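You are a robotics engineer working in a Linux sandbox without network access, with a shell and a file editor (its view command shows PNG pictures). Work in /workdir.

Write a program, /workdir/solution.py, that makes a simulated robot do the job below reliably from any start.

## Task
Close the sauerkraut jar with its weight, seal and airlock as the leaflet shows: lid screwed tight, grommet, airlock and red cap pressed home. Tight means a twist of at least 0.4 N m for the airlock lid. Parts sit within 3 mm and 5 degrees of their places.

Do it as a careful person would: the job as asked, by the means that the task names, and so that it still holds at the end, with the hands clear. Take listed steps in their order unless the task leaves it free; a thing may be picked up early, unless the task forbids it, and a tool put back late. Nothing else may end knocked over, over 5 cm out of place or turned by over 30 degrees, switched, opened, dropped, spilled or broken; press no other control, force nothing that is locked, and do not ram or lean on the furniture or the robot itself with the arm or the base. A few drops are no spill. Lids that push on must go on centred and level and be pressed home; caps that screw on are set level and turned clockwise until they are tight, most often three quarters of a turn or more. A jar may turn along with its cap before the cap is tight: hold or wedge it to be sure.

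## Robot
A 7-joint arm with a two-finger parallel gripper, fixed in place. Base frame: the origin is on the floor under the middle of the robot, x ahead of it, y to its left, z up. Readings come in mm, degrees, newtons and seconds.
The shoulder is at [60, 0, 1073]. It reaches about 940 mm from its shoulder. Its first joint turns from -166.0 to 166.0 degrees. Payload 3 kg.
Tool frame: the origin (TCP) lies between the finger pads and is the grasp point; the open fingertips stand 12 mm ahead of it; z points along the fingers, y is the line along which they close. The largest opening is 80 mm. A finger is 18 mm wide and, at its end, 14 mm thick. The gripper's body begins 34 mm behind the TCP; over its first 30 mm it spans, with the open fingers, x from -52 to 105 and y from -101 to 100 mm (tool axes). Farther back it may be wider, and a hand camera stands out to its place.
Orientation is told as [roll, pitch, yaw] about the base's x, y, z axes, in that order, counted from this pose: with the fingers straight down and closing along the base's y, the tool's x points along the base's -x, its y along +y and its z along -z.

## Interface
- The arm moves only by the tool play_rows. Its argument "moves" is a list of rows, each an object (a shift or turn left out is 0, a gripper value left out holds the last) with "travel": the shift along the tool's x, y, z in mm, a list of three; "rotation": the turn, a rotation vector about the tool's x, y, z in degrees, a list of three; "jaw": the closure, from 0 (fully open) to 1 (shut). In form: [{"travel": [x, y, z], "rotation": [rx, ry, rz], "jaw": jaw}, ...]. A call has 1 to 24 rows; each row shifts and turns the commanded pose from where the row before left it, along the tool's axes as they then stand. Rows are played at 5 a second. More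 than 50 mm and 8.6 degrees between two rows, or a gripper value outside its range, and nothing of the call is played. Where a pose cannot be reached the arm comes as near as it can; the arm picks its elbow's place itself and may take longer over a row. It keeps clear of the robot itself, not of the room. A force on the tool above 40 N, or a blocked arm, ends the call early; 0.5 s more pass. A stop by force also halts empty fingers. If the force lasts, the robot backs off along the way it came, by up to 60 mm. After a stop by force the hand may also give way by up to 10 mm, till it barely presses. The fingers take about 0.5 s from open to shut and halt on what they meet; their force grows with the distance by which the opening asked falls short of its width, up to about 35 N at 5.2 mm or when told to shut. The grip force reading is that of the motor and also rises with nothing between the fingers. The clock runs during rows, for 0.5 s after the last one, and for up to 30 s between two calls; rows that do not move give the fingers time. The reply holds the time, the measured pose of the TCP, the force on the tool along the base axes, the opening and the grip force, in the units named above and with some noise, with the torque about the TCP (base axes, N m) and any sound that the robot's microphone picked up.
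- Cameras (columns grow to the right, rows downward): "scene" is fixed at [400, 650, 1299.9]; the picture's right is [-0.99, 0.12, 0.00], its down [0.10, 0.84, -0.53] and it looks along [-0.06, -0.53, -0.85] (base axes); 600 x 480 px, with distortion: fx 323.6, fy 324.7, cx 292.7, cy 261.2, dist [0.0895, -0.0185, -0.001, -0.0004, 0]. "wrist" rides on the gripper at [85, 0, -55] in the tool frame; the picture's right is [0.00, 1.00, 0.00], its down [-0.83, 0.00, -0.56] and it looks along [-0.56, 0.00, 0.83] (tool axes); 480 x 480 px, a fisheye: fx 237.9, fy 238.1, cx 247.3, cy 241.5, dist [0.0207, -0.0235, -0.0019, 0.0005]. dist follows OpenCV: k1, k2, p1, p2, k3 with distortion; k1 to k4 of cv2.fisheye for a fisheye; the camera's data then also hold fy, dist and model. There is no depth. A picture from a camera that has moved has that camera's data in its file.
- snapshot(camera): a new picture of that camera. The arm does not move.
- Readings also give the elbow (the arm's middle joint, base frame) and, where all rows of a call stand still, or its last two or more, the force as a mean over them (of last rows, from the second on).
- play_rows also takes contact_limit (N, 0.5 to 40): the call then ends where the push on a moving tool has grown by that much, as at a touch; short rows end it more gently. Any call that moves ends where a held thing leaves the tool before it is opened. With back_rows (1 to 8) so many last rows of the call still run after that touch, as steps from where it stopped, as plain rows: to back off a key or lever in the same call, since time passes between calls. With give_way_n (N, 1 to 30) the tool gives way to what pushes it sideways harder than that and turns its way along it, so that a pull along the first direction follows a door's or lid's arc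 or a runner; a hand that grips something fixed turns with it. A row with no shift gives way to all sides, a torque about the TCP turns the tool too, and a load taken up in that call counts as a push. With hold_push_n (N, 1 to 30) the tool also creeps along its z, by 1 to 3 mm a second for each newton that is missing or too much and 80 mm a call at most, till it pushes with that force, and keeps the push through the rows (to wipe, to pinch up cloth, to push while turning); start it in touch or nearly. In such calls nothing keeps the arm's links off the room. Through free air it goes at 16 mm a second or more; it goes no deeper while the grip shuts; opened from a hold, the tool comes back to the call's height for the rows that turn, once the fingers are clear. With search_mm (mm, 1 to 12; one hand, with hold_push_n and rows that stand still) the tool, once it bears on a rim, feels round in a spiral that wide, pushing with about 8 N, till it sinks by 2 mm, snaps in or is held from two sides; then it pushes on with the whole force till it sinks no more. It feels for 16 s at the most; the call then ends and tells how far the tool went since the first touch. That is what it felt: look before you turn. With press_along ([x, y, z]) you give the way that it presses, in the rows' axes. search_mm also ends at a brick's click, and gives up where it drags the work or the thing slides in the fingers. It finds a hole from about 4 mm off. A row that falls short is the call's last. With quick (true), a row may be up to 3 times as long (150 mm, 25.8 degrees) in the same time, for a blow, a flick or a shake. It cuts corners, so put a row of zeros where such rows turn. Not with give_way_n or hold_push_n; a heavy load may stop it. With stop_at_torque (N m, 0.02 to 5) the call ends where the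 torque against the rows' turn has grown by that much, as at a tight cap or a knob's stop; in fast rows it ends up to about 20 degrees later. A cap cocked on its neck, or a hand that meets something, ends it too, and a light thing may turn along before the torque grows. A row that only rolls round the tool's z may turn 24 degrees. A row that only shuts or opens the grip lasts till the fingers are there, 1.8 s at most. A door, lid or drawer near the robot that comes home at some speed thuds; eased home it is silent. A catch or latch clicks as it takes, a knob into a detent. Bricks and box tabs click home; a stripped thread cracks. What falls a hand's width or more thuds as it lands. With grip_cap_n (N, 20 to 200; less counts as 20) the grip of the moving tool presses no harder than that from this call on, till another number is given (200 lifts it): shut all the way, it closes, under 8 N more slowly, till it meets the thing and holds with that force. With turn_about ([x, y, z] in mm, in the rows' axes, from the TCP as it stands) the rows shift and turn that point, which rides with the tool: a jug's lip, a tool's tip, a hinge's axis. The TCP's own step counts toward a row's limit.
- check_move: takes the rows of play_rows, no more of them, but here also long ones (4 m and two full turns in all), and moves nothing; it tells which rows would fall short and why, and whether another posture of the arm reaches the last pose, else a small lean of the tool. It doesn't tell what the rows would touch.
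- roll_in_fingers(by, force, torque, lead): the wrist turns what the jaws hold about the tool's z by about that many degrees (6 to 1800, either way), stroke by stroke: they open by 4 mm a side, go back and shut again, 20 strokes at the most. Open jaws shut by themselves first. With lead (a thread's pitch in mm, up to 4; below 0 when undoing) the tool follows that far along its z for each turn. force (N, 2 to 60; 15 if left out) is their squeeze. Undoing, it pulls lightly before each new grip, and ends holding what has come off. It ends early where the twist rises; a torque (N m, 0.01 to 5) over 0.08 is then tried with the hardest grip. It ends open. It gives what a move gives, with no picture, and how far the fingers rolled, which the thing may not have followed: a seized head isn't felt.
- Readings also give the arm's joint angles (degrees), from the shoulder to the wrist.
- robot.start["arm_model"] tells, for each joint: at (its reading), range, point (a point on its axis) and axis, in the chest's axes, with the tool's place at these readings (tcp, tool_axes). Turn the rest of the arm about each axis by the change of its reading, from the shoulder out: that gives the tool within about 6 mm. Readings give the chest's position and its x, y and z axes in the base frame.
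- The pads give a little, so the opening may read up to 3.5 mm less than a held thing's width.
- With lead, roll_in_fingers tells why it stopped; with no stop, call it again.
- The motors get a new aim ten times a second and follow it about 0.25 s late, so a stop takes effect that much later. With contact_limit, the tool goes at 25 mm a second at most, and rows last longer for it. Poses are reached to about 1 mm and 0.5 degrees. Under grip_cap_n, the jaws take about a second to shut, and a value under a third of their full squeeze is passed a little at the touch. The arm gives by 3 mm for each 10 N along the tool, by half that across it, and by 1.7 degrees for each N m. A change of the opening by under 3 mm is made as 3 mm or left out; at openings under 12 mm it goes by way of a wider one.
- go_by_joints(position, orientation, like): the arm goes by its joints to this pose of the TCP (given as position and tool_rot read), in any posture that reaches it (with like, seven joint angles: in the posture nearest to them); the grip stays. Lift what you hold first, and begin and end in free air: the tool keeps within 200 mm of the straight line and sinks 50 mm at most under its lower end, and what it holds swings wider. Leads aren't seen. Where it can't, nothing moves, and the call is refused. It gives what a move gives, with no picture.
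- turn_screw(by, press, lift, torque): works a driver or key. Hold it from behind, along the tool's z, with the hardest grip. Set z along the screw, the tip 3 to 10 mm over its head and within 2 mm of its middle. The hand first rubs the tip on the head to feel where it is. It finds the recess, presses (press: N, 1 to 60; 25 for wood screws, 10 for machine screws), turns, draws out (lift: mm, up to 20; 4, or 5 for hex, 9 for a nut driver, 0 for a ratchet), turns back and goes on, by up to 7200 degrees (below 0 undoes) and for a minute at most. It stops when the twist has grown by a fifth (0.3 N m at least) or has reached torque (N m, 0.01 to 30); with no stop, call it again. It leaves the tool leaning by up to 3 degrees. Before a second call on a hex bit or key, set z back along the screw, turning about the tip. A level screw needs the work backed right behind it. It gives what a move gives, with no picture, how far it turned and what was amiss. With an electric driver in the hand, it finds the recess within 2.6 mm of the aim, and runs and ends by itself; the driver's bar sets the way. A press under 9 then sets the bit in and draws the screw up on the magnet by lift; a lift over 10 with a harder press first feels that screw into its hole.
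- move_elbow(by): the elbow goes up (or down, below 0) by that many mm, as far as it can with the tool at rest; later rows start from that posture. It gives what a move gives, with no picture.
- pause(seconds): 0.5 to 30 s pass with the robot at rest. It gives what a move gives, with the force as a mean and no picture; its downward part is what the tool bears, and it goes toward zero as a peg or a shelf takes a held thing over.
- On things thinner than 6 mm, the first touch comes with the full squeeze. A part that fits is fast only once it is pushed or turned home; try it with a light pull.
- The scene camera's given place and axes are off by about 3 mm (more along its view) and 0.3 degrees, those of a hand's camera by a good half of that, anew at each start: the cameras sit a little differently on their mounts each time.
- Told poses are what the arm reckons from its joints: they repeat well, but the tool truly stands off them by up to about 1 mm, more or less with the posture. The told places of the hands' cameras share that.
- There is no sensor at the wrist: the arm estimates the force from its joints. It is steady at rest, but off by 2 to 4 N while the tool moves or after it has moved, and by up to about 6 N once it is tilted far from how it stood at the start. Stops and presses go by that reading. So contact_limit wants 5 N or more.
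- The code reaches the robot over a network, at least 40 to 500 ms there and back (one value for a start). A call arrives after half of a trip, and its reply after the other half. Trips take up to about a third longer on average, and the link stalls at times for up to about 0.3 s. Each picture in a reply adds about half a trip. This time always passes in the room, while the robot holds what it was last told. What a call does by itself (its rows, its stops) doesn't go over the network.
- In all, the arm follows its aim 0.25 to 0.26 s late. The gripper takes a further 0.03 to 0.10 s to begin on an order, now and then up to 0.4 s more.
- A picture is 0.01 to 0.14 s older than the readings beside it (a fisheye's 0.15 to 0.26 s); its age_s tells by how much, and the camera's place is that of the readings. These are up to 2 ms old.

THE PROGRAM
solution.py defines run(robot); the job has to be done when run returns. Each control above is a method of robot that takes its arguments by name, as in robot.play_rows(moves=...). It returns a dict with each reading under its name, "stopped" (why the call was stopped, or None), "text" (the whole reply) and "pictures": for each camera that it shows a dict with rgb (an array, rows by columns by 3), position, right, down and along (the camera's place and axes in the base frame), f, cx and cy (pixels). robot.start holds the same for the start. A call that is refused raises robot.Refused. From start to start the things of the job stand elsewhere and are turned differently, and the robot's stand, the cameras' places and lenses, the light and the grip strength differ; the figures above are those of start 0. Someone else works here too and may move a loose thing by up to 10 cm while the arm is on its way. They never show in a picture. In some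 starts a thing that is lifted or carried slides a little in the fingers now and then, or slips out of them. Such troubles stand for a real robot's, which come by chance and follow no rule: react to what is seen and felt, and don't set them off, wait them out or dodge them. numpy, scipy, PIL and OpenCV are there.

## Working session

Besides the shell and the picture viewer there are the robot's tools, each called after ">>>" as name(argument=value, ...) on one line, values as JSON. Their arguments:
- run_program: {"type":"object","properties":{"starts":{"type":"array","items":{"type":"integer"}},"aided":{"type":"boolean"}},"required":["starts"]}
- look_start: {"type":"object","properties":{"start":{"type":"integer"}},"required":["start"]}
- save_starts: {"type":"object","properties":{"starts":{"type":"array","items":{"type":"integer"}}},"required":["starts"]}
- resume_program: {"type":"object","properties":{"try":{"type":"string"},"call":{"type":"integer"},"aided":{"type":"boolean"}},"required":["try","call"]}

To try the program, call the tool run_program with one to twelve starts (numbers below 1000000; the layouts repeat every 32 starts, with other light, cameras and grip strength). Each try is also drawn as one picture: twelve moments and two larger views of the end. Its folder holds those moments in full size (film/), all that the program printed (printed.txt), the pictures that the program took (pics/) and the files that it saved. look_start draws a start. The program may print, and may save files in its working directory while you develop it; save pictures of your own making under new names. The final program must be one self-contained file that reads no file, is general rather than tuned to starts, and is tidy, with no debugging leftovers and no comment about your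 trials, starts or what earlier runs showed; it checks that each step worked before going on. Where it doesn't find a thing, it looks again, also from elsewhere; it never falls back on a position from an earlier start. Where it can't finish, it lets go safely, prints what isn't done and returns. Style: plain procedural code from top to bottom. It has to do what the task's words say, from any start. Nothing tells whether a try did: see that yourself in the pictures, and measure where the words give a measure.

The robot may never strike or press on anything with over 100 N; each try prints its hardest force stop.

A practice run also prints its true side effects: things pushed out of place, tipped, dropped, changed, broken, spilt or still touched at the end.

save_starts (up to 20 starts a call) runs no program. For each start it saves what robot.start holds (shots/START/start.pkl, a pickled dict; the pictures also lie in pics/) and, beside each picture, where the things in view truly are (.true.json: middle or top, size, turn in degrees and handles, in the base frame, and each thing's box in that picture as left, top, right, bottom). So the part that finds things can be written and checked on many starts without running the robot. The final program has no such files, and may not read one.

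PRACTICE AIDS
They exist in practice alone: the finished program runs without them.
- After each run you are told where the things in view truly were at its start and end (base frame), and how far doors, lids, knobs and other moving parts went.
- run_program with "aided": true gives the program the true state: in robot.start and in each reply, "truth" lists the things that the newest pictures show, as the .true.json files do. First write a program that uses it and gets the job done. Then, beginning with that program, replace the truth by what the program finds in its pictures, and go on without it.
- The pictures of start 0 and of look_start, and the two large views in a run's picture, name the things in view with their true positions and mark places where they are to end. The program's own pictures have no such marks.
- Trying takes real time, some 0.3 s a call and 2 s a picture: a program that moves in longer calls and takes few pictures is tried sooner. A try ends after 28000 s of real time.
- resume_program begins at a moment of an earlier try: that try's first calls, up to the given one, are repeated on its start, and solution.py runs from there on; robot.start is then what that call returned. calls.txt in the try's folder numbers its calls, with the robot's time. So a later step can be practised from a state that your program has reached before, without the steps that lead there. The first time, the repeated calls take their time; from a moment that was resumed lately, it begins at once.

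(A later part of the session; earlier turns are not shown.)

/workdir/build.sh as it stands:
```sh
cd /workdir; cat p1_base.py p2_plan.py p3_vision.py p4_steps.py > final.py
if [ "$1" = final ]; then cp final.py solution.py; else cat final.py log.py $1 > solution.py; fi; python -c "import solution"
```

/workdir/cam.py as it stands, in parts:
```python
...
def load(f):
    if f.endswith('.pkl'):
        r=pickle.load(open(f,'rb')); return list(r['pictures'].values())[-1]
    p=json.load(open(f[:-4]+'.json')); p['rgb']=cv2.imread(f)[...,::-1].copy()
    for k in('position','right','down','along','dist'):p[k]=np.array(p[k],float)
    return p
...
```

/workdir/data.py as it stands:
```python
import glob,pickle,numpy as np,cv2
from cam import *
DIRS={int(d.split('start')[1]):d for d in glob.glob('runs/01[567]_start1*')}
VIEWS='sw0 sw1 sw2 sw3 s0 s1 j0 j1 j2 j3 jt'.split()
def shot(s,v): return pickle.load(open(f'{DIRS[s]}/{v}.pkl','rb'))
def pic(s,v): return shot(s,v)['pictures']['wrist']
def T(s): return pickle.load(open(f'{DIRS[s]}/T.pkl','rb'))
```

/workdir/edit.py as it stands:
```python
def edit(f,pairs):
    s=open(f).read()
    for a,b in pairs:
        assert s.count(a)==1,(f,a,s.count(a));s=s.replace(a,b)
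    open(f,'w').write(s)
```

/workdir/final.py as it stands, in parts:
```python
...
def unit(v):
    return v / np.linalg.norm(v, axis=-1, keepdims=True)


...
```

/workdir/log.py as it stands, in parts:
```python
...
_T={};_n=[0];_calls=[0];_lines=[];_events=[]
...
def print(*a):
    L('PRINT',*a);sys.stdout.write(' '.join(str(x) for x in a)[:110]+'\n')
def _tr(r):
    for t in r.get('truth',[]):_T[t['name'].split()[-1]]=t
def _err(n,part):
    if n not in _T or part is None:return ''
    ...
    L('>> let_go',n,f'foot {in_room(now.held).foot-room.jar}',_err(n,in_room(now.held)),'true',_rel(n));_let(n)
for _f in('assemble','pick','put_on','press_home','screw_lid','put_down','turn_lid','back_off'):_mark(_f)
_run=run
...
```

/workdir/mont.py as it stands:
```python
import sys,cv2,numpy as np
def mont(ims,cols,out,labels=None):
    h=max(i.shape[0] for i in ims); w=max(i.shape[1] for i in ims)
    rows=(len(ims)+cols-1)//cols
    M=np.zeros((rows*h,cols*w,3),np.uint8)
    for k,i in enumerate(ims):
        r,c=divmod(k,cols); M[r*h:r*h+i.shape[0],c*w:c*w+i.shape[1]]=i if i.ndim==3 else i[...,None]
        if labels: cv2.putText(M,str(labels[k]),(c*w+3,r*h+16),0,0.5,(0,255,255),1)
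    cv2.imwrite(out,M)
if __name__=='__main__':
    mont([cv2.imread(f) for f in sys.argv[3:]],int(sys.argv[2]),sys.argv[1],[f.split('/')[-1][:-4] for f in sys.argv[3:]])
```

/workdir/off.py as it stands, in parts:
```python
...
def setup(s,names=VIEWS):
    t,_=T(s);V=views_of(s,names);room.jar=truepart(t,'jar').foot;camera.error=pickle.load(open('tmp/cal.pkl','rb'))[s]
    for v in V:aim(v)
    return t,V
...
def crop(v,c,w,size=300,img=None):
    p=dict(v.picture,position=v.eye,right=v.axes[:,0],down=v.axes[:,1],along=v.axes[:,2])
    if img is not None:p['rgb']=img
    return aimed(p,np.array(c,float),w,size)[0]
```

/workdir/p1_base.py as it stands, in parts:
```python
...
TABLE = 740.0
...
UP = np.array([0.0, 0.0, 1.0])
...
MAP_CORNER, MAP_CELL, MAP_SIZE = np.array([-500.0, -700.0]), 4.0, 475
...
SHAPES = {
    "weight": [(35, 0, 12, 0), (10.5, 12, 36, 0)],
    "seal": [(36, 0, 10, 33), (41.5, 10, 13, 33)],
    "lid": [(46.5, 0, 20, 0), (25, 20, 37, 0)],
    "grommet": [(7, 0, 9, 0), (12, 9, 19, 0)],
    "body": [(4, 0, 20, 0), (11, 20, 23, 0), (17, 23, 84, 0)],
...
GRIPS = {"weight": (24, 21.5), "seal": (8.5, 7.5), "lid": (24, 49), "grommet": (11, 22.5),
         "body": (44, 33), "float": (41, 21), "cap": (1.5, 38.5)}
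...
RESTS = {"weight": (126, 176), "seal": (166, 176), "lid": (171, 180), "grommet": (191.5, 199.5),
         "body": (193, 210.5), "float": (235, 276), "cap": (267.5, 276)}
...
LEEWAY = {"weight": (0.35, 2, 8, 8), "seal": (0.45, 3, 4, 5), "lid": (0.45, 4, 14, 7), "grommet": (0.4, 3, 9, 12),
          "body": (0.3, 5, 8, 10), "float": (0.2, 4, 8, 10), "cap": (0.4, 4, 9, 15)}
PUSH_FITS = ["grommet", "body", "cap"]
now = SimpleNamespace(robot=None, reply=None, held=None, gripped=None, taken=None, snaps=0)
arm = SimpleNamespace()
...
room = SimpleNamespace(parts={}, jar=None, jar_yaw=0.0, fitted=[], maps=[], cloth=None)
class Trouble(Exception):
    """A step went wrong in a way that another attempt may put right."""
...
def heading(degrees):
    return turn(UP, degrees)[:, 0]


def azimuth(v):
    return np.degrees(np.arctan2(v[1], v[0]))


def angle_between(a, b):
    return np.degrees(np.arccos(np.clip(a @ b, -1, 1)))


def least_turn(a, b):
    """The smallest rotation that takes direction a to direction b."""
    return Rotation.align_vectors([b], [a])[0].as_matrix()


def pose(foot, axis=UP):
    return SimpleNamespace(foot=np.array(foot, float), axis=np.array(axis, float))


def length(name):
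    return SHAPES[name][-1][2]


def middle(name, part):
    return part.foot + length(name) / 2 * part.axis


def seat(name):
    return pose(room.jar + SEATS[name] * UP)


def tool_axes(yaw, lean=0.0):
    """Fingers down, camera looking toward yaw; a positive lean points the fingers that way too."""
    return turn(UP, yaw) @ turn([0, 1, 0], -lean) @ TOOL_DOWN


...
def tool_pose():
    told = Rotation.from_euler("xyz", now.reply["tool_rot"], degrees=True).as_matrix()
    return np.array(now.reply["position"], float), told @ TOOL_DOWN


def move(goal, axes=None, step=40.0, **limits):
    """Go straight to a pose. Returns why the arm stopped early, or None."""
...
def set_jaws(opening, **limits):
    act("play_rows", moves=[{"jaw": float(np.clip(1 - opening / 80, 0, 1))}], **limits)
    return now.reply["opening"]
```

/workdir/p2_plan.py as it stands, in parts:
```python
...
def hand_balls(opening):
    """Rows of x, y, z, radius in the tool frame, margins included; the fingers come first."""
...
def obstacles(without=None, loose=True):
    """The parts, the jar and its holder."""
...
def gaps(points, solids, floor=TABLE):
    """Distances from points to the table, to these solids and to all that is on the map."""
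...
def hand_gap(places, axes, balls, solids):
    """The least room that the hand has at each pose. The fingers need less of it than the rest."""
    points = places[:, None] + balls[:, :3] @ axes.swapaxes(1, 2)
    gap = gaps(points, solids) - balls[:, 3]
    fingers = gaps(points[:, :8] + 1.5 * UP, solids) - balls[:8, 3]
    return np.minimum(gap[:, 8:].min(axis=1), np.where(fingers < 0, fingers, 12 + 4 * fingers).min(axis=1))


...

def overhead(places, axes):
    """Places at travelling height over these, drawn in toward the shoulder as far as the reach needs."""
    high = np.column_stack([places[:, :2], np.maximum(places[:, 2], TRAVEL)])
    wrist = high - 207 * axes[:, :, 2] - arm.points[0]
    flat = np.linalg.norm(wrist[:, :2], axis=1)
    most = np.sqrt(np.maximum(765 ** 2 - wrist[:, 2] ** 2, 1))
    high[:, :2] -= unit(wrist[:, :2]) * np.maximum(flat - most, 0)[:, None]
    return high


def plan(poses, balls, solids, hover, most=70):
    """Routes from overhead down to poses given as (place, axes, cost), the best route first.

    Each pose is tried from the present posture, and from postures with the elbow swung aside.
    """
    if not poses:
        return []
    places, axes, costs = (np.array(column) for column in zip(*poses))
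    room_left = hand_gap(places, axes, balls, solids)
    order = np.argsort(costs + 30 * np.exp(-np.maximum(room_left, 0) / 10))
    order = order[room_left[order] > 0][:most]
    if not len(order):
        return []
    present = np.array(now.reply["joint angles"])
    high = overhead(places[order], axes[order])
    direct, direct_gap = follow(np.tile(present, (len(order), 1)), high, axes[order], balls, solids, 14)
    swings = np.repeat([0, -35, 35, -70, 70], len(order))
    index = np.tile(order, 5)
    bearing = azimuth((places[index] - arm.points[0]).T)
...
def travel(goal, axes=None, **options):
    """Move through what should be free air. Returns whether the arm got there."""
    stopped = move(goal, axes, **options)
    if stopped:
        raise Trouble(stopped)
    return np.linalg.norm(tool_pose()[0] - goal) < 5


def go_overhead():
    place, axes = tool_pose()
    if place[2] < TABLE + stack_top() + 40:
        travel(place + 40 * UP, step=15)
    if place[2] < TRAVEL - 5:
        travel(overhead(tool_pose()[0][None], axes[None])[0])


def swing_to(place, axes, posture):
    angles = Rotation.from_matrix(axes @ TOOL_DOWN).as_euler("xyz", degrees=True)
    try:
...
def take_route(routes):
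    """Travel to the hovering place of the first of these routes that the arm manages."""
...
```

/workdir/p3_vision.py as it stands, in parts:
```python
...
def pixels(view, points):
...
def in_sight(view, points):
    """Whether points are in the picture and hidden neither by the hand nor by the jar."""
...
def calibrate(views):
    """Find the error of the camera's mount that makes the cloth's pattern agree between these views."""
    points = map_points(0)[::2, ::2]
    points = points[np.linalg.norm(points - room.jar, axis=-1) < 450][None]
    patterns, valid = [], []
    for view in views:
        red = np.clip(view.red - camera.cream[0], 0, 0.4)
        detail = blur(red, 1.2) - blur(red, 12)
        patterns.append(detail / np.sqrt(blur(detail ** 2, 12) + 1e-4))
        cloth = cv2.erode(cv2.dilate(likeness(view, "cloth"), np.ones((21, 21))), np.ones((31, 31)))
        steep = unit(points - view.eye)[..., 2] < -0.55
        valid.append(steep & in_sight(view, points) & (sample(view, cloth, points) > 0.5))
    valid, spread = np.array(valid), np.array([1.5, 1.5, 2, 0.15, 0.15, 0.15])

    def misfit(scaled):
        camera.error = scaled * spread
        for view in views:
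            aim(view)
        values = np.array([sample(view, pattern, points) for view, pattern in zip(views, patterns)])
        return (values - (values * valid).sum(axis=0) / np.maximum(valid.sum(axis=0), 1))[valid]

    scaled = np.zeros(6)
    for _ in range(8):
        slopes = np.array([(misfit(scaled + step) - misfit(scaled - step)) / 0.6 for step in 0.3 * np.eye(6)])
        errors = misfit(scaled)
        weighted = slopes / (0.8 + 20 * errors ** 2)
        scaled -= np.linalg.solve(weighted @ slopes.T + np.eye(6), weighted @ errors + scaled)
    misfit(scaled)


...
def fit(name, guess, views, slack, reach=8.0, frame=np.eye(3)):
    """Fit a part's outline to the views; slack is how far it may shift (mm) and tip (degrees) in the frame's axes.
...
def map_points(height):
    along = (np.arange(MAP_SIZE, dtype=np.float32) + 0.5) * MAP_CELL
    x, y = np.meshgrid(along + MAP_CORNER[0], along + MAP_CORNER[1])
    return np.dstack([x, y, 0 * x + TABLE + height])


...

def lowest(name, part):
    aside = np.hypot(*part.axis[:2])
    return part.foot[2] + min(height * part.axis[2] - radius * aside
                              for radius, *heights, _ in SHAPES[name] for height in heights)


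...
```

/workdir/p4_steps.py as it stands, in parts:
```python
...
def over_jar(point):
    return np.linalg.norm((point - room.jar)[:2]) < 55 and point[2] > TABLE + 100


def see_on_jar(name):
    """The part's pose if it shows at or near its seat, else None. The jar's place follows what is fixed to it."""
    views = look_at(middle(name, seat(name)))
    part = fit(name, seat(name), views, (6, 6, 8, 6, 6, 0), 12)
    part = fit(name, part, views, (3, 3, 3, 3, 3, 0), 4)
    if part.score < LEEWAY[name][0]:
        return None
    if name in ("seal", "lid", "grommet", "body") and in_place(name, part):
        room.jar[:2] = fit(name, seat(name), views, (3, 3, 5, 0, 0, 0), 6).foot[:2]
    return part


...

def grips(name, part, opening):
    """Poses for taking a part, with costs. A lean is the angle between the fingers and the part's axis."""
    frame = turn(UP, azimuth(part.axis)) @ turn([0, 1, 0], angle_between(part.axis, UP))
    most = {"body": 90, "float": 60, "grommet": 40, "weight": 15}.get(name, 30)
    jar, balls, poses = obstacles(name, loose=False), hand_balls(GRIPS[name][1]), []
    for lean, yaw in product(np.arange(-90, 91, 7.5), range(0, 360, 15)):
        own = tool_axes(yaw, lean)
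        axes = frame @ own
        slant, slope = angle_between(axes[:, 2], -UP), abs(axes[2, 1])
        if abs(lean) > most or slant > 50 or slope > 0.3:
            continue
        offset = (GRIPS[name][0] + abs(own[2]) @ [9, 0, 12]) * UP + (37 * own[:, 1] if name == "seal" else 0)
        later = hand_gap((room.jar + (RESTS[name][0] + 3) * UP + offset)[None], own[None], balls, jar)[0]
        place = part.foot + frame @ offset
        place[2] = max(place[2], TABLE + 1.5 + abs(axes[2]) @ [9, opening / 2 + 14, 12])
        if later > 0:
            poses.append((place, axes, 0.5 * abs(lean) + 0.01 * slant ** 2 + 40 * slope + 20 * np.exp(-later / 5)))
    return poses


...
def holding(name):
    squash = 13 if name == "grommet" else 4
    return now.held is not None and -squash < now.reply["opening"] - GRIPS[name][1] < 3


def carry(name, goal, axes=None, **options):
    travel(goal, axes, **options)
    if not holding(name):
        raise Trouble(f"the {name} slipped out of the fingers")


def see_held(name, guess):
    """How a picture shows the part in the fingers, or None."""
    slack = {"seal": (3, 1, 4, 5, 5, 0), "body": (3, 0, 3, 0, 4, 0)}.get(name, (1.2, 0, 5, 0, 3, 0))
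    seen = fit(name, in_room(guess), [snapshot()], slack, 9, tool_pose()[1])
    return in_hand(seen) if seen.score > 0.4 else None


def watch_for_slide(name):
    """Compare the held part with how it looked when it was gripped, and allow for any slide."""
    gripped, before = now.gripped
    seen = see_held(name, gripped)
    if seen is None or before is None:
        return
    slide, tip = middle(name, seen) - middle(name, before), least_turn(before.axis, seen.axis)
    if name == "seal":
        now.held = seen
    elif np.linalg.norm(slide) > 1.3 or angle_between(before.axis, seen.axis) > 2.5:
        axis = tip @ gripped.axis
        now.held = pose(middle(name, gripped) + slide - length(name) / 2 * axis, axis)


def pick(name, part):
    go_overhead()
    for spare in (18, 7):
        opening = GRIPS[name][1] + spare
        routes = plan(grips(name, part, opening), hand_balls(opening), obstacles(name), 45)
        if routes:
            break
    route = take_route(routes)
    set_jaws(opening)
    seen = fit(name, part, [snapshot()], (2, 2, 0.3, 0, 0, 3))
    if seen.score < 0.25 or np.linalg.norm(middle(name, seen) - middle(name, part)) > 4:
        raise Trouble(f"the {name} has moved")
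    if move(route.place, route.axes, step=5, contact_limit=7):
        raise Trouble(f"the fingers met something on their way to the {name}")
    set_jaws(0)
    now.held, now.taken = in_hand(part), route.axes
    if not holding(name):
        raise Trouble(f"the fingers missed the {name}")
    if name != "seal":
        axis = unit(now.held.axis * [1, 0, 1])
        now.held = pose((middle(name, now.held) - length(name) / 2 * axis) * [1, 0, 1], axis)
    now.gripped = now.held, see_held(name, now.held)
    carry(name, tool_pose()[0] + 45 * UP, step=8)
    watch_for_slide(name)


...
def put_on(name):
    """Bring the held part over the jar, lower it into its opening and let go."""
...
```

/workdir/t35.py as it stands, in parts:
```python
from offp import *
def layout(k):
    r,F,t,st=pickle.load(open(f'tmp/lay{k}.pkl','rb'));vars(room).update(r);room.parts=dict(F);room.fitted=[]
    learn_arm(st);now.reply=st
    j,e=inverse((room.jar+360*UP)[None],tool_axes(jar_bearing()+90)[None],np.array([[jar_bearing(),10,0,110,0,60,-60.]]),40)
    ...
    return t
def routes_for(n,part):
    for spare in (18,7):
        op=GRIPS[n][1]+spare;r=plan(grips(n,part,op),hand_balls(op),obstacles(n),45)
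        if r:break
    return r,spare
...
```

View /workdir/tmp/a.png

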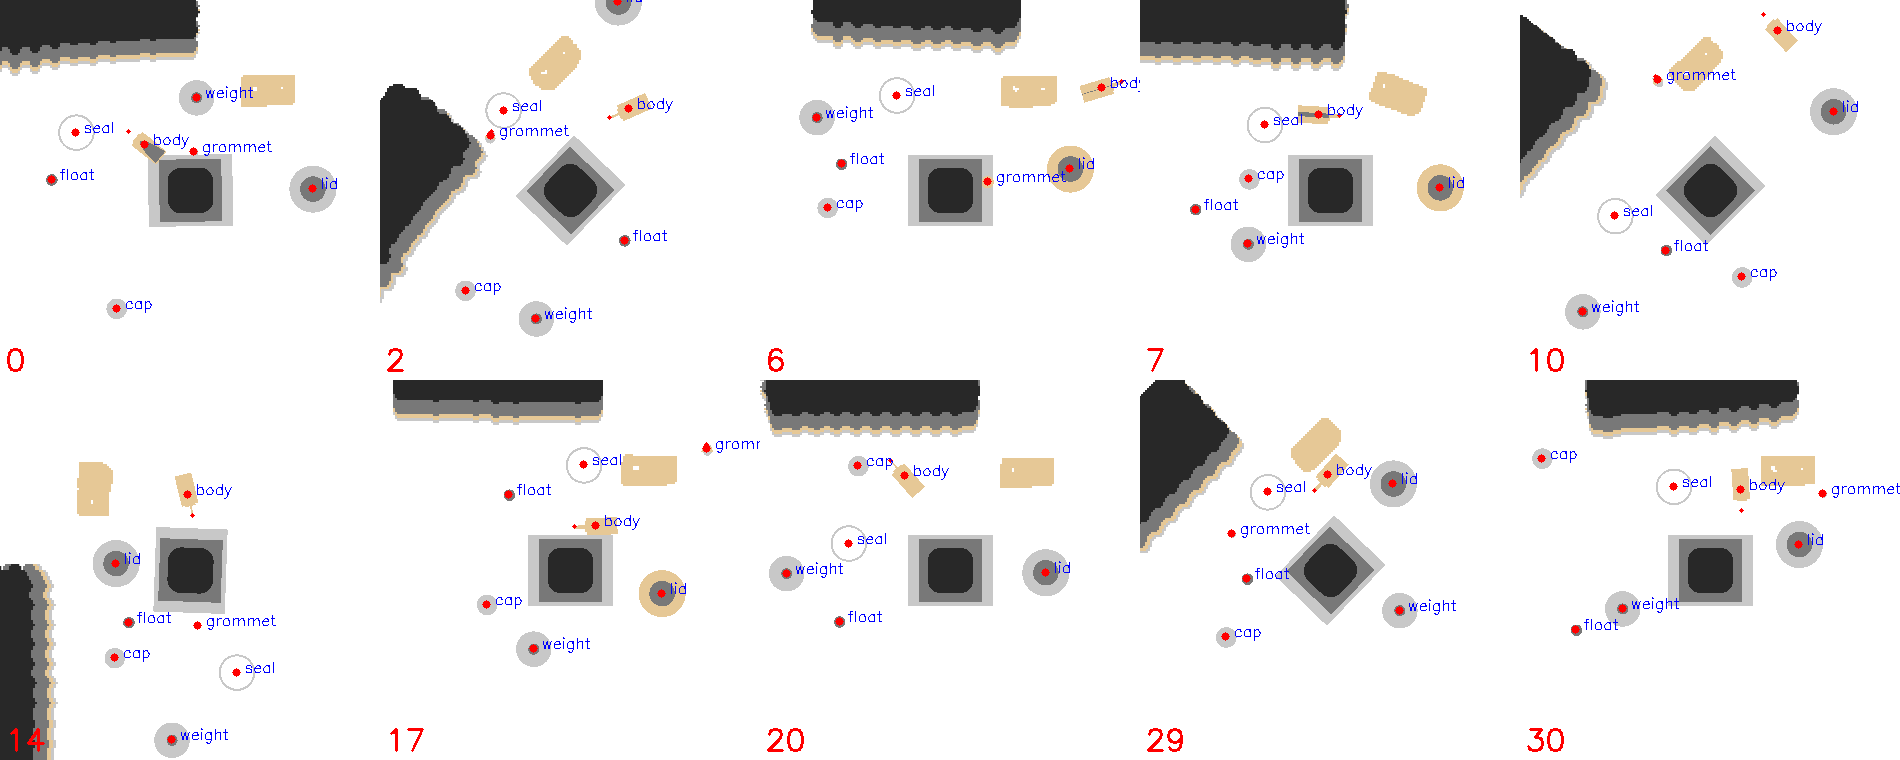

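```bash
cd /workdir; cat > t37.py <<'E'
from off import *
ims=[]
for k,n in((2,'grommet'),(17,'body'),(29,'body'),(0,'body'),(6,'grommet'),(10,'grommet')):
    s=k+96 if k>3 else k+128
    t,V=setup(s);c=np.array(t[n]['centre']);r,F,_,_=pickle.load(open(f'tmp/lay{k}.pkl','rb'))
    vs=[v for v in V if in_sight(v,c)];v=min(vs,key=lambda v:np.linalg.norm(v.eye-c)*(1-unit(v.eye-c)[2]+.3))
    im=v.picture['rgb'].copy()
    for m in r['maps']:
        e=(m[0]==0)&(cv2.dilate(m[0],np.ones((3,3)))>0)
        if e.any():
          for q in pixels(v,map_points(0)[e][None])[0]:
            if 0<=q[0]<479 and 0<=q[1]<479: im[int(q[1]+.5),int(q[0]+.5)]=(0,255,0)
    ims.append(crop(v,c,300,500,im))
cv2.imwrite('tmp/a.png',np.vstack([np.hstack(ims[:3]),np.hstack(ims[3:])]))
E
python t37.py
```

```text
(no output)
```

View /workdir/tmp/a.png

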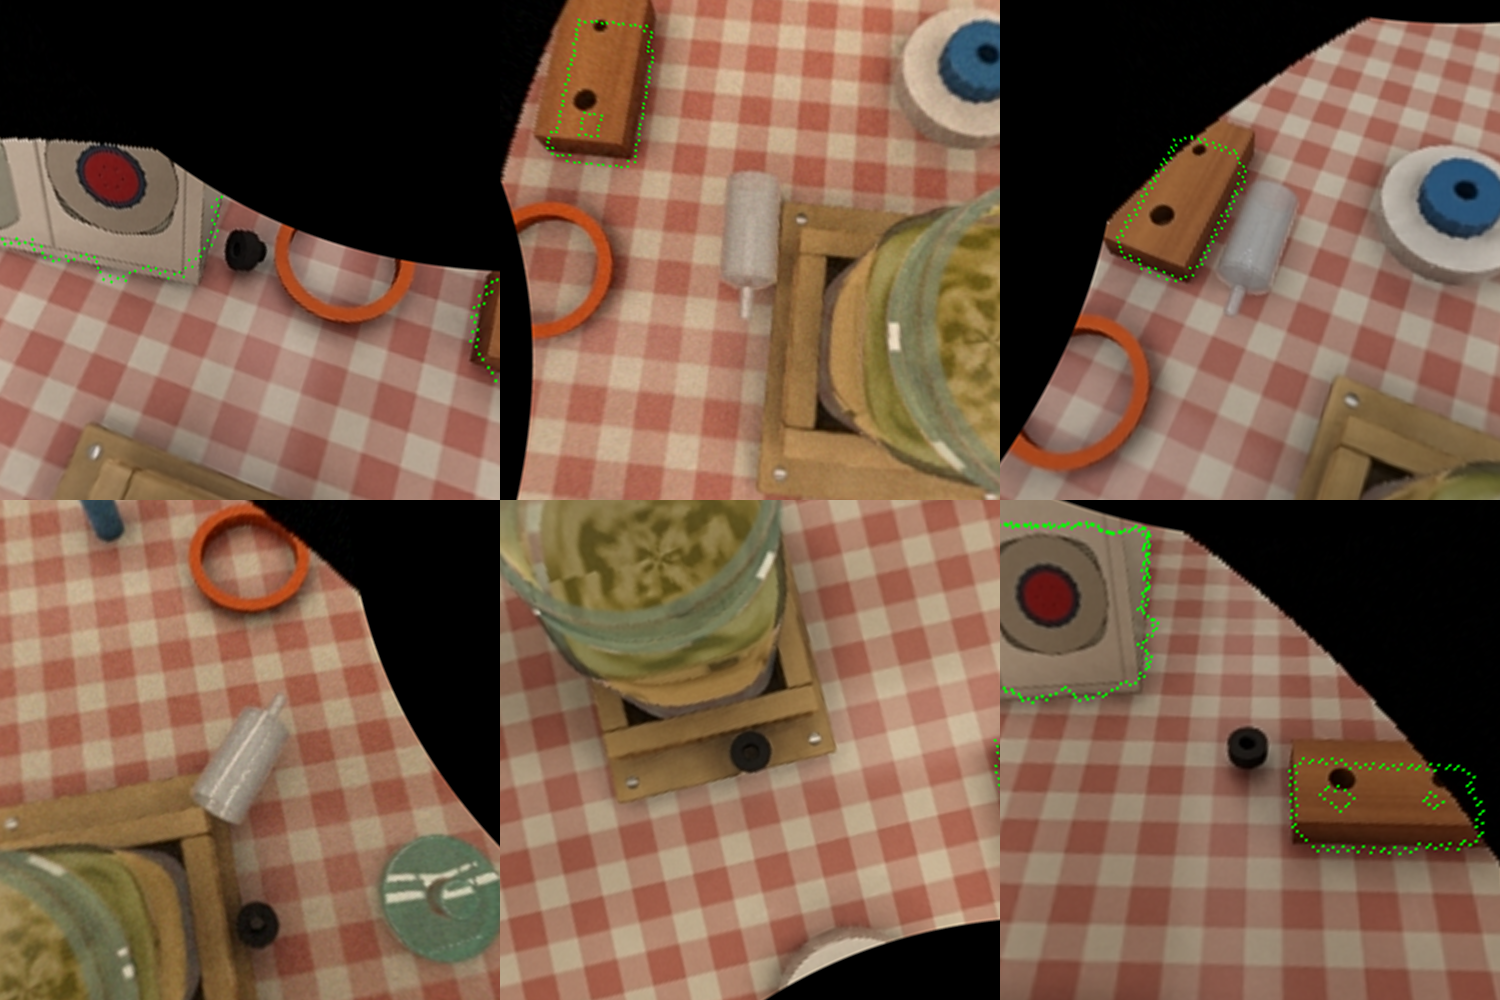

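```bash
cd /workdir; for s in 122 103 107 109; do echo == $s; grep -E "let_go weight|see_on_jar weight|held weight|fit circle_jar|END" runs/026_start$s/log.txt | cut -c1-200; done; python - <<'E'
import pickle,glob,numpy as np
for s in (122,103,107,109):
    last=None;o=[]
    for f in sorted(glob.glob(f'runs/026_start{s}/v*.pkl')):
        r=pickle.load(open(f,'rb'));T=r['T']
        if 'weight' in T and T['weight']['centre'][2]<900 and T['weight']['centre'][2]>870:
            c=(tuple(T['weight']['centre']),tuple(T['jar']['centre']),T['jar']['yaw'])
            if c!=last:o.append(f"{f[-8:-4]} {len(r['state']['room']['fitted'])} w{c[0][:2]} j{c[1][:2]} {c[2]}")
            last=c
    print(s,*o,sep='\n  ')
E
```

```text
== 122
[31 45s]  fit circle_jar jar v8 score 0.35 moved [ 8.9 4.1 -0.2] 0.0deg err [-0.1 0.1 -0.2] tilt 0.0/0
[31 45s]  fit circle_jar jar v8 score 0.35 moved [-0. -0. -0.1] 0.0deg err [-0.1 0.1 -0.3] tilt 0.0/0
[66 104s]  fit see_held weight v15 score 0.56 moved [ 0.8 0. -1. ] 1.4deg err [0. 0.2 0.4] tilt 1.4/0
[69 106s]  fit see_held weight v16 score 0.74 moved [ 2.4 0. -0.4] 2.1deg err [1.1 0.4 0.8] tilt 2.0/0
[69 106s]  held weight slide [-1.3 0. -0.6] 0.6deg 21.3 err [0.6 0.5 1.8] tilt 0.6/0
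[75 114s]  fit see_held weight v17 score 0.83 moved [ 1.4 -0.4 -1.1] 1.0deg err [2.1 0.3 0.3] tilt 0.6/0
[75 114s]  held weight slide [-1.4 0.7 0.4] 0.4deg 21.3 err [1.7 0.4 1.2] tilt 0.9/0
[80 124s] >> let_go weight foot [ 0.5 -0.1 126.9] err [ 1.4 -0.  0.9] tilt 0.1/0 true [ -1  0 884]
[94 144s]  fit see_on_jar weight v19 score 0.74 moved [-0.7 -0.3 1.5] 1.3deg err [ 0.6 -0.4 1.5] tilt 1.3/0
[94 144s]  fit see_on_jar weight v19 score 0.74 moved [-0. 0. 0.] 0.0deg err [ 0.6 -0.3 1.5] tilt 1.3/0
[648 938s] END real 964 cpu 76 snaps 1 weight[ -2  0 884]0 seal[ 0  0 912]0 float[ -1  -2 1072]0 lid[ 0  0 921]0 grommet[ -1  -1 1030]0 body[ -1  -1 1063]0 cap[ 32 323 746]0
== 103
[32 46s]  fit circle_jar jar v8 score 0.34 moved [12.7 2.3 -0.1] 0.0deg err [-0.3 0.3 -0.1] tilt 0.0/0
[32 46s]  fit circle_jar jar v8 score 0.34 moved [ 0.1 -0. -0.1] 0.0deg err [-0.2 0.3 -0.1] tilt 0.0/0
[67 110s]  fit see_held weight v15 score 0.55 moved [ 1.7 0. -1.1] 2.4deg err [ 0.8 0.6 -0.2] tilt 2.4/0
[93 151s]  fit see_held weight v19 score 0.68 moved [-2.2 0. -1.7] 3.0deg err [-1.3 0.4 -0.8] tilt 3.0/0
[96 154s]  fit see_held weight v20 score 0.69 moved [-1.9 -0.  2.4] 2.4deg err [-1.4 0.5 3.1] tilt 2.4/0
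[96 154s]  held weight slide [ 0.2 0.1 -3.7] 0.6deg 21.2 err [-0.1 0.5 4.9] tilt 0.6/0
[102 164s]  fit see_held weight v21 score 0.80 moved [-2.1 0.5 -5.5] 3.4deg err [-1.3 0.8 0.3] tilt 3.8/0
[102 164s]  held weight slide [ 0.3 -0.  3.6] 0.4deg 21.2 err [-0.1 0.5 2. ] tilt 0.9/0
[107 174s] >> let_go weight foot [ 1.4  0.1 128. ] err [0. 0.3 2. ] tilt 0.2/0 true [ 1  0 884]
[121 196s]  fit see_on_jar weight v23 score 0.74 moved [0.5 0.2 1.2] 2.1deg err [-1.1 1.  1.2] tilt 2.1/0
[121 196s]  fit see_on_jar weight v23 score 0.74 moved [-0. 0. 0.] 0.2deg err [-1.1 1.1 1.2] tilt 2.3/0
[438 699s] END real 686 cpu 70 snaps 1 weight[ 1  0 884]0 seal[ 0  0 912]0 float[-39 269 765]0 lid[ 0  0 921]0 grommet[ 0  0 941]0 body[151 23 757]90 cap[ 22 161 746]0
== 107
[32 46s]  fit circle_jar jar v8 score 0.32 moved [13.  5.5 -0.3] 0.0deg err [ 0. -0.5 -0.3] tilt 0.0/0
[32 46s]  fit circle_jar jar v8 score 0.32 moved [ 0.1 0. -0.4] 0.0deg err [ 0.1 -0.4 -0.7] tilt 0.0/0
[67 108s]  fit see_held weight v15 score 0.51 moved [ 0.7 -0.2 -1.9] 1.4deg err [ 0.6 0.4 -0.7] tilt 1.5/0
[70 111s]  fit see_held weight v16 score 0.63 moved [ 2.3 -0.6 -2.3] 2.7deg err [ 2.4 -0.2 -0.9] tilt 2.7/0
[70 111s]  held weight slide [-1.3 -0.2 0.4] 1.2deg 21.4 err [ 2.2 -0.2 1. ] tilt 1.3/0
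[76 119s]  fit see_held weight v17 score 0.71 moved [ 1.7 -1. -1.4] 3.4deg err [ 1.1 -0.8 -0.6] tilt 2.3/1
[76 119s]  held weight slide [-1.3 -0.2 0.4] 1.2deg 21.4 err [ 1.3 -1.2 0.5] tilt 0.1/1
[81 130s] >> let_go weight foot [ 1.7 -0.8 126.9] err [ 1.7 -1.3 0.9] tilt 0.4/1 true [ 0  0 884]
[95 149s]  fit see_on_jar weight v19 score 0.79 moved [ 0.4 -0.2 1.1] 0.9deg err [ 0.3 -0.5 1.1] tilt 0.9/0
[95 149s]  fit see_on_jar weight v19 score 0.79 moved [-0. -0. 0.] 0.0deg err [ 0.3 -0.5 1.1] tilt 1.0/0
[674 1022s] END real 1020 cpu 77 snaps 1 weight[ 0  0 884]0 seal[ 0  0 912]0 float[ 1 -1 965]0 lid[ 0  0 921]0 grommet[183 133 757]90 body[179 100 757]90 cap[-31 148 746]0
== 109
[32 44s]  fit circle_jar jar v8 score 0.31 moved [12.4 3.4 -0.6] 0.0deg err [-0.6 -0.6 -0.6] tilt 0.0/0
[32 44s]  fit circle_jar jar v8 score 0.33 moved [-0. -0.1 -1. ] 0.0deg err [-0.6 -0.6 -1.5] tilt 0.0/0
[67 108s]  fit see_held weight v15 score 0.61 moved [-1.  1. -2.1] 1.9deg err [-1.  0.4 -0.5] tilt 1.9/0
[70 111s]  fit see_held weight v16 score 0.65 moved [-2.  2. -2.6] 3.8deg err [-1.1 1. -0.8] tilt 3.8/0
[70 111s]  held weight slide [0. 0. 0.] 0.0deg 21.2 err [ 0.1 -0.2 1.5] tilt 0.0/0
[76 119s]  fit see_held weight v17 score 0.73 moved [-1.4 2.4 -1.9] 3.6deg err [-0.7 1.5 -0.2] tilt 3.7/0
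[76 119s]  held weight slide [0. 0. 0.] 0.0deg 21.2 err [0.1 0.1 2. ] tilt 0.1/0
[81 129s] >> let_go weight foot [ 0.1  0.7 127.5] err [-0.5 -1.  1.5] tilt 0.2/0 true [ 0  1 884]
[95 149s]  fit see_on_jar weight v19 score 0.77 moved [-0.  0.3 0.8] 1.7deg err [-0.3 -1.7 0.8] tilt 1.7/0
[95 149s]  fit see_on_jar weight v19 score 0.76 moved [-0. 0. 0.] 0.1deg err [-0.3 -1.7 0.8] tilt 1.8/0
[692 1023s] END real 1009 cpu 88 snaps 1 weight[ -3  0 884]0 seal[ 0  1 912]0 float[ -44 -101 751]90 lid[ 0  0 921]0 grommet[ -71 -158 751]64 body[ -63 -129 766]64 cap[ 90 233 746]0
122
  v018 0 w(594.0, 50.0) j(595.0, 50.0) -90.0
  v036 2 w(594.0, 50.0) j(595.0, 50.0) -95.0
  v046 4 w(594.0, 50.0) j(1030.0, -470.0) -90.0
  v051 4 w(594.0, 50.0) j(595.0, 50.0) -95.0
  v052 4 w(594.0, 50.0) j(595.0, 50.0) -94.0
  v083 5 w(593.0, 50.0) j(595.0, 50.0) -94.0
103
  v022 0 w(596.0, 200.0) j(595.0, 200.0) -90.0
  v038 2 w(596.0, 201.0) j(595.0, 200.0) -91.0
  v040 2 w(596.0, 200.0) j(595.0, 200.0) -95.0
  v042 3 w(596.0, 200.0) j(1030.0, -320.0) -90.0
  v047 3 w(596.0, 200.0) j(595.0, 200.0) -95.0
107
  v018 0 w(595.0, 300.0) j(595.0, 300.0) -90.0
  v034 2 w(595.0, 299.0) j(595.0, 300.0) -90.0
  v036 2 w(595.0, 299.0) j(595.0, 300.0) -95.0
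  v038 3 w(595.0, 299.0) j(1020.0, -320.0) -90.0
  v043 3 w(595.0, 299.0) j(595.0, 300.0) -95.0
  v054 4 w(595.0, 300.0) j(595.0, 300.0) -94.0
  v081 5 w(595.0, 300.0) j(1020.0, -320.0) -90.0
  v082 5 w(595.0, 300.0) j(595.0, 300.0) -94.0
  v093 5 w(595.0, 300.0) j(1020.0, -320.0) -90.0
  v094 5 w(595.0, 300.0) j(595.0, 300.0) -94.0
109
  v018 0 w(595.0, 51.0) j(595.0, 50.0) -90.0
  v034 2 w(594.0, 50.0) j(594.0, 49.0) -90.0
  v036 2 w(595.0, 51.0) j(595.0, 50.0) -95.0
  v048 4 w(595.0, 51.0) j(1030.0, -470.0) -90.0
  v053 4 w(595.0, 51.0) j(595.0, 50.0) -95.0
  v054 4 w(595.0, 50.0) j(595.0, 50.0) -93.0
  v067 5 w(591.0, 50.0) j(594.0, 50.0) -91.0
```

```bash
cd /workdir; python - <<'E'
from edit import edit
edit('p2_plan.py',[('''    order = np.argsort(costs + 30 * np.exp(-np.maximum(room_left, 0) / 10))
''','''    stretch = np.maximum(np.linalg.norm(wrist_offset(places, axes), axis=1) - 770, 0)
    order = np.argsort(costs + stretch + 30 * np.exp(-np.maximum(room_left, 0) / 10))
'''),
('''def overhead(places, axes):''','''def wrist_offset(places, axes):
    return places - 207 * axes[:, :, 2] - arm.points[0]


def overhead(places, axes):'''),
('''    wrist = high - 207 * axes[:, :, 2] - arm.points[0]
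''','''    wrist = wrist_offset(high, axes)
''')])
edit('p4_steps.py',[('''    part = fit(name, seat(name), views, (6, 6, 8, 6, 6, 0), 12)
    part = fit(name, part, views, (3, 3, 3, 3, 3, 0), 4)
''','''    shown, tip = ("float's top", 0) if name == "float" else (name, 3)
    part = fit(shown, seat(name), views, (6, 6, 8, 2 * tip, 2 * tip, 0), 12)
    part = fit(shown, part, views, (3, 3, 3, tip, tip, 0), 4)
'''),
('''def grips(name, part, opening):
    """Poses for taking a part, with costs. A lean is the angle between the fingers and the part's axis."""
''','''def grips(name, part, opening, shifts=(0,)):
    """Poses for taking a part from which it can also be put on, with costs.

    A lean is the angle between the fingers and the part's axis; a shift moves the pads sideways on the part.
    """
'''),
('''"weight": 15}.get(name, 30)
    jar, balls, poses = obstacles(name, loose=False), hand_balls(GRIPS[name][1]), []
    for lean, yaw in product(np.arange(-90, 91, 7.5), range(0, 360, 15)):
''','''"weight": 25}.get(name, 40)
    poses = []
    for lean, yaw, shift in product(np.arange(-90, 91, 7.5), range(0, 360, 15), shifts):
'''),
('''        later = hand_gap((room.jar + (RESTS[name][0] + 3) * UP + offset)[None], own[None], balls, jar)[0]
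        place = part.foot + frame @ offset
        place[2] = max(place[2], TABLE + 1.5 + abs(axes[2]) @ [9, opening / 2 + 14, 12])
        if later > 0:
            poses.append((place, axes, 0.5 * abs(lean) + 0.01 * slant ** 2 + 40 * slope + 20 * np.exp(-later / 5)))
    return poses
''','''        place = part.foot + frame @ offset + shift * unit(np.cross(UP, axes[:, 1]))
        place[2] = max(place[2], TABLE + 1.5 + abs(axes[2]) @ [9, opening / 2 + 14, 12])
        poses.append((place, axes, 0.5 * abs(lean) + 0.01 * slant ** 2 + 40 * slope + 8 * (shift != 0)))
    if not poses:
        return []
    places, axes, costs = columns(poses)
    later = hand_gap(room.jar + (RESTS[name][0] + 3) * UP + (places - part.foot) @ frame, frame.T @ axes,
                     hand_balls(GRIPS[name][1]), obstacles(name, loose=False))
    return [(places[k], axes[k], costs[k] + 20 * np.exp(-later[k] / 5)) for k in np.flatnonzero(later > 0)]


def ways_to_grip(name, part):
    """Routes to the part, and the opening that they allow."""
    shift = 14 if name == "body" else 4
    for spare, shifts in ((18, [0]), (7, [0, -shift, shift])):
        opening = GRIPS[name][1] + spare
        routes = plan(grips(name, part, opening, shifts), hand_balls(opening), obstacles(name), 45)
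        if routes:
            break
    return routes, opening


def slides(name, part):
    """Shifts over the cloth, with costs, that would take a part to where the hand has room to grip it."""
    solids, opening = obstacles(name), GRIPS[name][1] + 18
    takes = grips(name, part, opening)
    if not takes:
        return []
    places, axes, _ = columns(takes)
    core = np.array([[*(part.foot + height * part.axis), radius] for radius, *ends, _ in SHAPES[name] for height in ends])
    rolls = name in ("body", "float") and part.axis[2] < 0.5
    found = []
    for side, far in product((-15, 0, 15, 165, 180, 195) if rolls else range(0, 360, 15), (40, 80, 120, 160)):
        path = np.linspace(0, far, 9)[:, None] * heading(azimuth(part.axis) + side)
        beside = (gaps(core[:, :3] + path[:, None], solids, -np.inf) - core[:, 3]).min(axis=1)
        end = middle(name, part) + path[-1]
        cell = ((end[:2] - MAP_CORNER) // MAP_CELL).astype(int)
        if beside.min() > min(beside[0], 0) - 3 and room.cloth[cell[1], cell[0]]:
            room_there = np.sort(hand_gap(places + path[-1], axes, hand_balls(opening), solids))[-3:].mean()
            if room_there > 3:
                found.append((path[-1], far / 5 + 60 * np.exp(-room_there / 12) + rolls * 8 * (side % 180 != 0)
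                              + max(np.linalg.norm(end - arm.points[0]) - 820, 0) / 4))
    return found


def ways_to_shove(name, part):
    """Routes to poses just behind the part, each with the stroke that then slides the part to a roomier place."""
    balls, solids, centre = hand_balls(0), obstacles(name), middle(name, part)
    poses, strokes = [], []
    for shift, cost in slides(name, part):
        way = unit(shift)
        behind = -lowest(name, pose(part.foot - centre, part.axis), way)
        for yaw, lean, height in product(range(0, 360, 45), range(-45, 46, 15), (3, 10)):
            axes = tool_axes(azimuth(way) + yaw, lean)
            tips = centre - (behind + 8 + abs(way @ axes) @ [9, 14, 0]) * way
            tips[2] = lowest(name, part) + height + 9 * abs(axes[2, 0])
            if tips[2] < centre[2] + 3:
                poses.append((tips - 12 * axes[:, 2], axes, cost + abs(lean) / 3 + height / 2 + yaw % 90 / 4))
                strokes.append(shift + 8 * way)
    if not poses:
        return []
    (places, axes, costs), strokes = columns(poses), np.array(strokes)
    least = np.min([hand_gap(places + share * strokes, axes, balls, solids) for share in np.linspace(0, 1, 9)], axis=0)
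    free = np.flatnonzero(least > 0)
    routes = plan([(places[k], axes[k], costs[k] + 30 * np.exp(-least[k] / 10)) for k in free], balls, obstacles(), 45)
    for route in routes:
        route.stroke = strokes[free[route.choice]]
    return routes


def shove(name, part):
    """Slide a part that cannot be gripped where it lies, with the shut fingers."""
    route = take_route(ways_to_shove(name, part))
    set_jaws(0)
    travel(route.place, route.axes, step=5, contact_limit=7)
    move(route.place + route.stroke, step=5, contact_limit=10)
    room.parts[name] = pose(part.foot + tool_pose()[0] - route.place - 8 * unit(route.stroke), part.axis)
    travel(tool_pose()[0] - 5 * unit(route.stroke))
'''),
('''    gripped, before = now.gripped
    seen = see_held(name, gripped)
    if seen is None or before is None:
        return
    slide, tip = middle(name, seen) - middle(name, before), least_turn(before.axis, seen.axis)
    if name == "seal":
        now.held = seen
    elif np.linalg.norm(slide) > 1.3 or angle_between(before.axis, seen.axis) > 2.5:
        axis = tip @ gripped.axis
        now.held = pose(middle(name, gripped) + slide - length(name) / 2 * axis, axis)


def pick(name, part):
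    go_overhead()
    for spare in (18, 7):
        opening = GRIPS[name][1] + spare
        routes = plan(grips(name, part, opening), hand_balls(opening), obstacles(name), 45)
        if routes:
            break
    route = take_route(routes)
''','''    gripped, before = now.gripped
    seen = see_held(name, gripped)
    if seen is None or before is None:
        return
    slide, tip = middle(name, seen) - middle(name, before), least_turn(before.axis, seen.axis)
    if name == "seal" or np.linalg.norm(slide) > 2 or angle_between(before.axis, seen.axis) > 3:
        axis = tip @ gripped.axis
        now.held = pose(middle(name, gripped) + slide - length(name) / 2 * axis, axis)


def pick(name, part, routes, opening):
    route = take_route(routes)
'''),
('''    if not holding(name):
        raise Trouble(f"the fingers missed the {name}")
''','''    if not holding(name):
        now.held = None
        set_jaws(opening)
        raise Trouble(f"the fingers missed the {name}")
'''),
('''    now.gripped = now.held, see_held(name, now.held)
    carry(name, tool_pose()[0] + 45 * UP, step=8)
    watch_for_slide(name)
''','''    now.gripped = now.held, now.held if name in ("seal", "body") else see_held(name, now.held)
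    carry(name, tool_pose()[0] + 45 * UP, step=8)
'''),
('''    """Compare the held part with how it looked when it was gripped, and allow for any slide."""''',
'''    """Compare the held part with how it should look, and allow for any slide."""'''),
('''    for _ in range(8):
        try:
            if holding(name):''','''    misses = 0
    for _ in range(12):
        try:
            if holding(name):'''),
('''            pick(name, part)
            put_on(name)
''','''            go_overhead()
            routes, opening = ways_to_grip(name, part)
            misses += 1
            if (routes and misses % 3) or over_jar(middle(name, part)):
                pick(name, part, routes, opening)
                misses = 0
                put_on(name)
            else:
                shove(name, part)
''')])
edit('p3_vision.py',[('''def lowest(name, part):
    aside = np.hypot(*part.axis[:2])
    return part.foot[2] + min(height * part.axis[2] - radius * aside
                              for radius, *heights, _ in SHAPES[name] for height in heights)
''','''def lowest(name, part, way=UP):
    along, aside = part.axis @ way, np.linalg.norm(np.cross(part.axis, way))
    return part.foot @ way + min(height * along - radius * aside for radius, *ends, _ in SHAPES[name] for height in ends)
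''')])
edit('p2_plan.py',[('''    places, axes, costs = (np.array(column) for column in zip(*poses))
''','''    places, axes, costs = columns(poses)
''')])
edit('p1_base.py',[('''def length(name):''','''def columns(rows):
    return [np.array(column) for column in zip(*rows)]


def length(name):'''),('"float": (0.2, 4, 8, 10)','"float": (0.4, 5, 8, 10)')])
edit('log.py',[("""    for t in r.get('truth',[]):_T[t['name'].split()[-1]]=t""","""    for t in r.get('truth',[]):
        if t['name'].split()[-1]!='jar' or 'kraut' in t['name']:_T[t['name'].split()[-1]]=t"""),
("'pick','put_on',","'pick','shove','put_on',")])
E
sh build.sh; python - <<'E'
s=open('/workdir/t35.py').read()
i=s.index('def routes_for');
s=s[:i]+'''
def truep(t,n,est):
    c=np.array(t[n]['centre'],float)
    if t[n]['tilt']<3: return pose(c-length(n)/2*UP)
    return est
if __name__=='__main__':
  for k in range(int(sys.argv[1]),int(sys.argv[2])):
    t=layout(k);o=f'{k:2}'
    for n in SHAPES:room.parts[n]=truep(t,n,room.parts[n])
    for n in SHAPES:
        r,op=ways_to_grip(n,room.parts[n])
        if r:o+=f' | {n[:2]} {r[0].gap:3.0f} {angle_between(r[0].axes[:,2],-UP):2.0f}{"*" if op<GRIPS[n][1]+18 else " "}'
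        else:
            t0=time.time();r=ways_to_shove(n,room.parts[n])
            o+=f' | {n[:2]} '+(f'SHOVE {r[0].stroke} gap {r[0].gap:.0f} slant {angle_between(r[0].axes[:,2],-UP):2.0f} {time.time()-t0:.0f}s' if r else ' NONE  ')
        room.fitted.append(n);room.parts.pop(n)
    print(o,flush=True)
'''
open('/workdir/t35.py','w').write(s)
E
export OMP_NUM_THREADS=1;(python t35.py 0 16 > tmp/o1 &  python t35.py 16 32 > tmp/o2; wait); cat tmp/o1 tmp/o2
```

```text
 0 | we  20  0  | se  39  0  | li  65  0  | gr   2 30* | bo  NONE   | fl  82  0  | ca  24  0 
 1 | we  60  8  | se  43  0  | li  38  8  | gr  21  8  | bo   4 37  | fl  82  0  | ca  24  0 
 2 | we  65  0  | se  18  8  | li  43 30  | gr  NONE   | bo  26 15  | fl  36  0  | ca  24  0 
 3 | we  65  0  | se  49  0  | li  48  0  | gr  42  0  | bo  12 22  | fl  14 30  | ca  24  0 
 4 | we  39  0  | se  49  0  | li  65  0  | gr  24 15  | bo  33  8  | fl  33  0  | ca   9 15 
 5 | we  55  0  | se  44  8  | li  25  8  | gr  33  0  | bo  20 15  | fl  55  0  | ca  24  0 
 6 | we  49  0  | se  32  0  | li  50  0  | gr SHOVE [-128.    0.    0.] gap 6 slant 30 3s | bo  22 15  | fl  82  0  | ca  24  0 
 7 | we  59  0  | se  36  0  | li  61  0  | gr   6  8  | bo   4 23  | fl  79  0  | ca  22  0 
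 8 | we  18  0  | se  35  0  | li  22  0  | gr   9  8  | bo  18  8  | fl  67  0  | ca  24  0 
 9 | we  36  0  | se  49  0  | li  37  0  | gr  22  8  | bo  25 15  | fl  14 15  | ca  24  0 
10 | we  65  0  | se  28  0  | li  65  0  | gr  12 15  | bo  25 15  | fl  32  0  | ca  24  0 
11 | we  47  0  | se  16  0  | li  58  0  | gr  34  0  | bo  22 15  | fl  70  0  | ca  22  0 
12 | we  52  0  | se  42  0  | li  36  8  | gr  35  0  | bo  29 23  | fl  24 15  | ca  25  8 
13 | we  55  0  | se  29  0  | li  21  8  | gr  41  0  | bo  25 15  | fl  77  0  | ca  24  0 
14 | we  65  0  | se  49  0  | li SHOVE [ 46.4 -12.4   0. ] gap 4 slant 15 2s | gr  10  8  | bo  17 17  | fl  30  0  | ca  27  8 
15 | we  53  0  | se  49  0  | li  62  0  | gr   8 23  | bo   4 47  | fl  82  0  | ca  24  0 
16 | we  18  0  | se  35  0  | li  28  0  | gr  23  8  | bo  22 15  | fl  57 15  | ca  24  0 
17 | we  35  0  | se  31  0  | li  53  0  | gr  37  0  | bo   7 17* | fl  37  0  | ca  24  0 
18 | we  65  0  | se  49  0  | li  19  0  | gr  43  0  | bo  14 15  | fl  65  0  | ca  24  0 
19 | we  38  0  | se  32  8  | li  65  0  | gr  32  0  | bo  12 40  | fl  44  0  | ca  24  0 
20 | we  60  0  | se  41  0  | li  43  0  | gr  23 15  | bo  18  0  | fl  78  0  | ca  27  8 
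21 | we  55  0  | se  49  0  | li  60  0  | gr  29  8  | bo  18 17  | fl  26 23  | ca  17  0 
22 | we  34  0  | se  29  0  | li  19  8  | gr  38  0  | bo  10 30  | fl  22  0  | ca  24  0 
23 | we  29  8  | se  49  0  | li  34  0  | gr  17  8  | bo   1 15  | fl  82  0  | ca  24  0 
24 | we  36  0  | se  49  0  | li  33  8  | gr  16  0  | bo  20 27  | fl  82  0  | ca  24  0 
25 | we  31  8  | se  49  0  | li  65  0  | gr  21  0  | bo  15 15  | fl  82  0  | ca  24  0 
26 | we  49  0  | se  25  0  | li  43  0  | gr  13  8  | bo  27 15  | fl  35  0  | ca  24  0 
27 | we  65  0  | se  49  0  | li  64  0  | gr   9  0  | bo  25 15  | fl  27  0  | ca  15 15 
28 | we  41  0  | se  19  0  | li  48  0  | gr  30 15  | bo  10 15  | fl  82  0  | ca  24  0 
29 | we  46  0  | se  14  0  | li  28  0  | gr  26  8  | bo SHOVE [-66.3  57.8   0. ] gap 20 slant  0 1s | fl  29  0  | ca  24  0 
30 | we  46  0  | se  38  0  | li  32  8  | gr  33  0  | bo  16 15* | fl  82  0  | ca  26 30 
31 | we  51  0  | se  23  0  | li  19  0  | gr  25  8  | bo   3 15  | fl  70  0  | ca  24  0 
```

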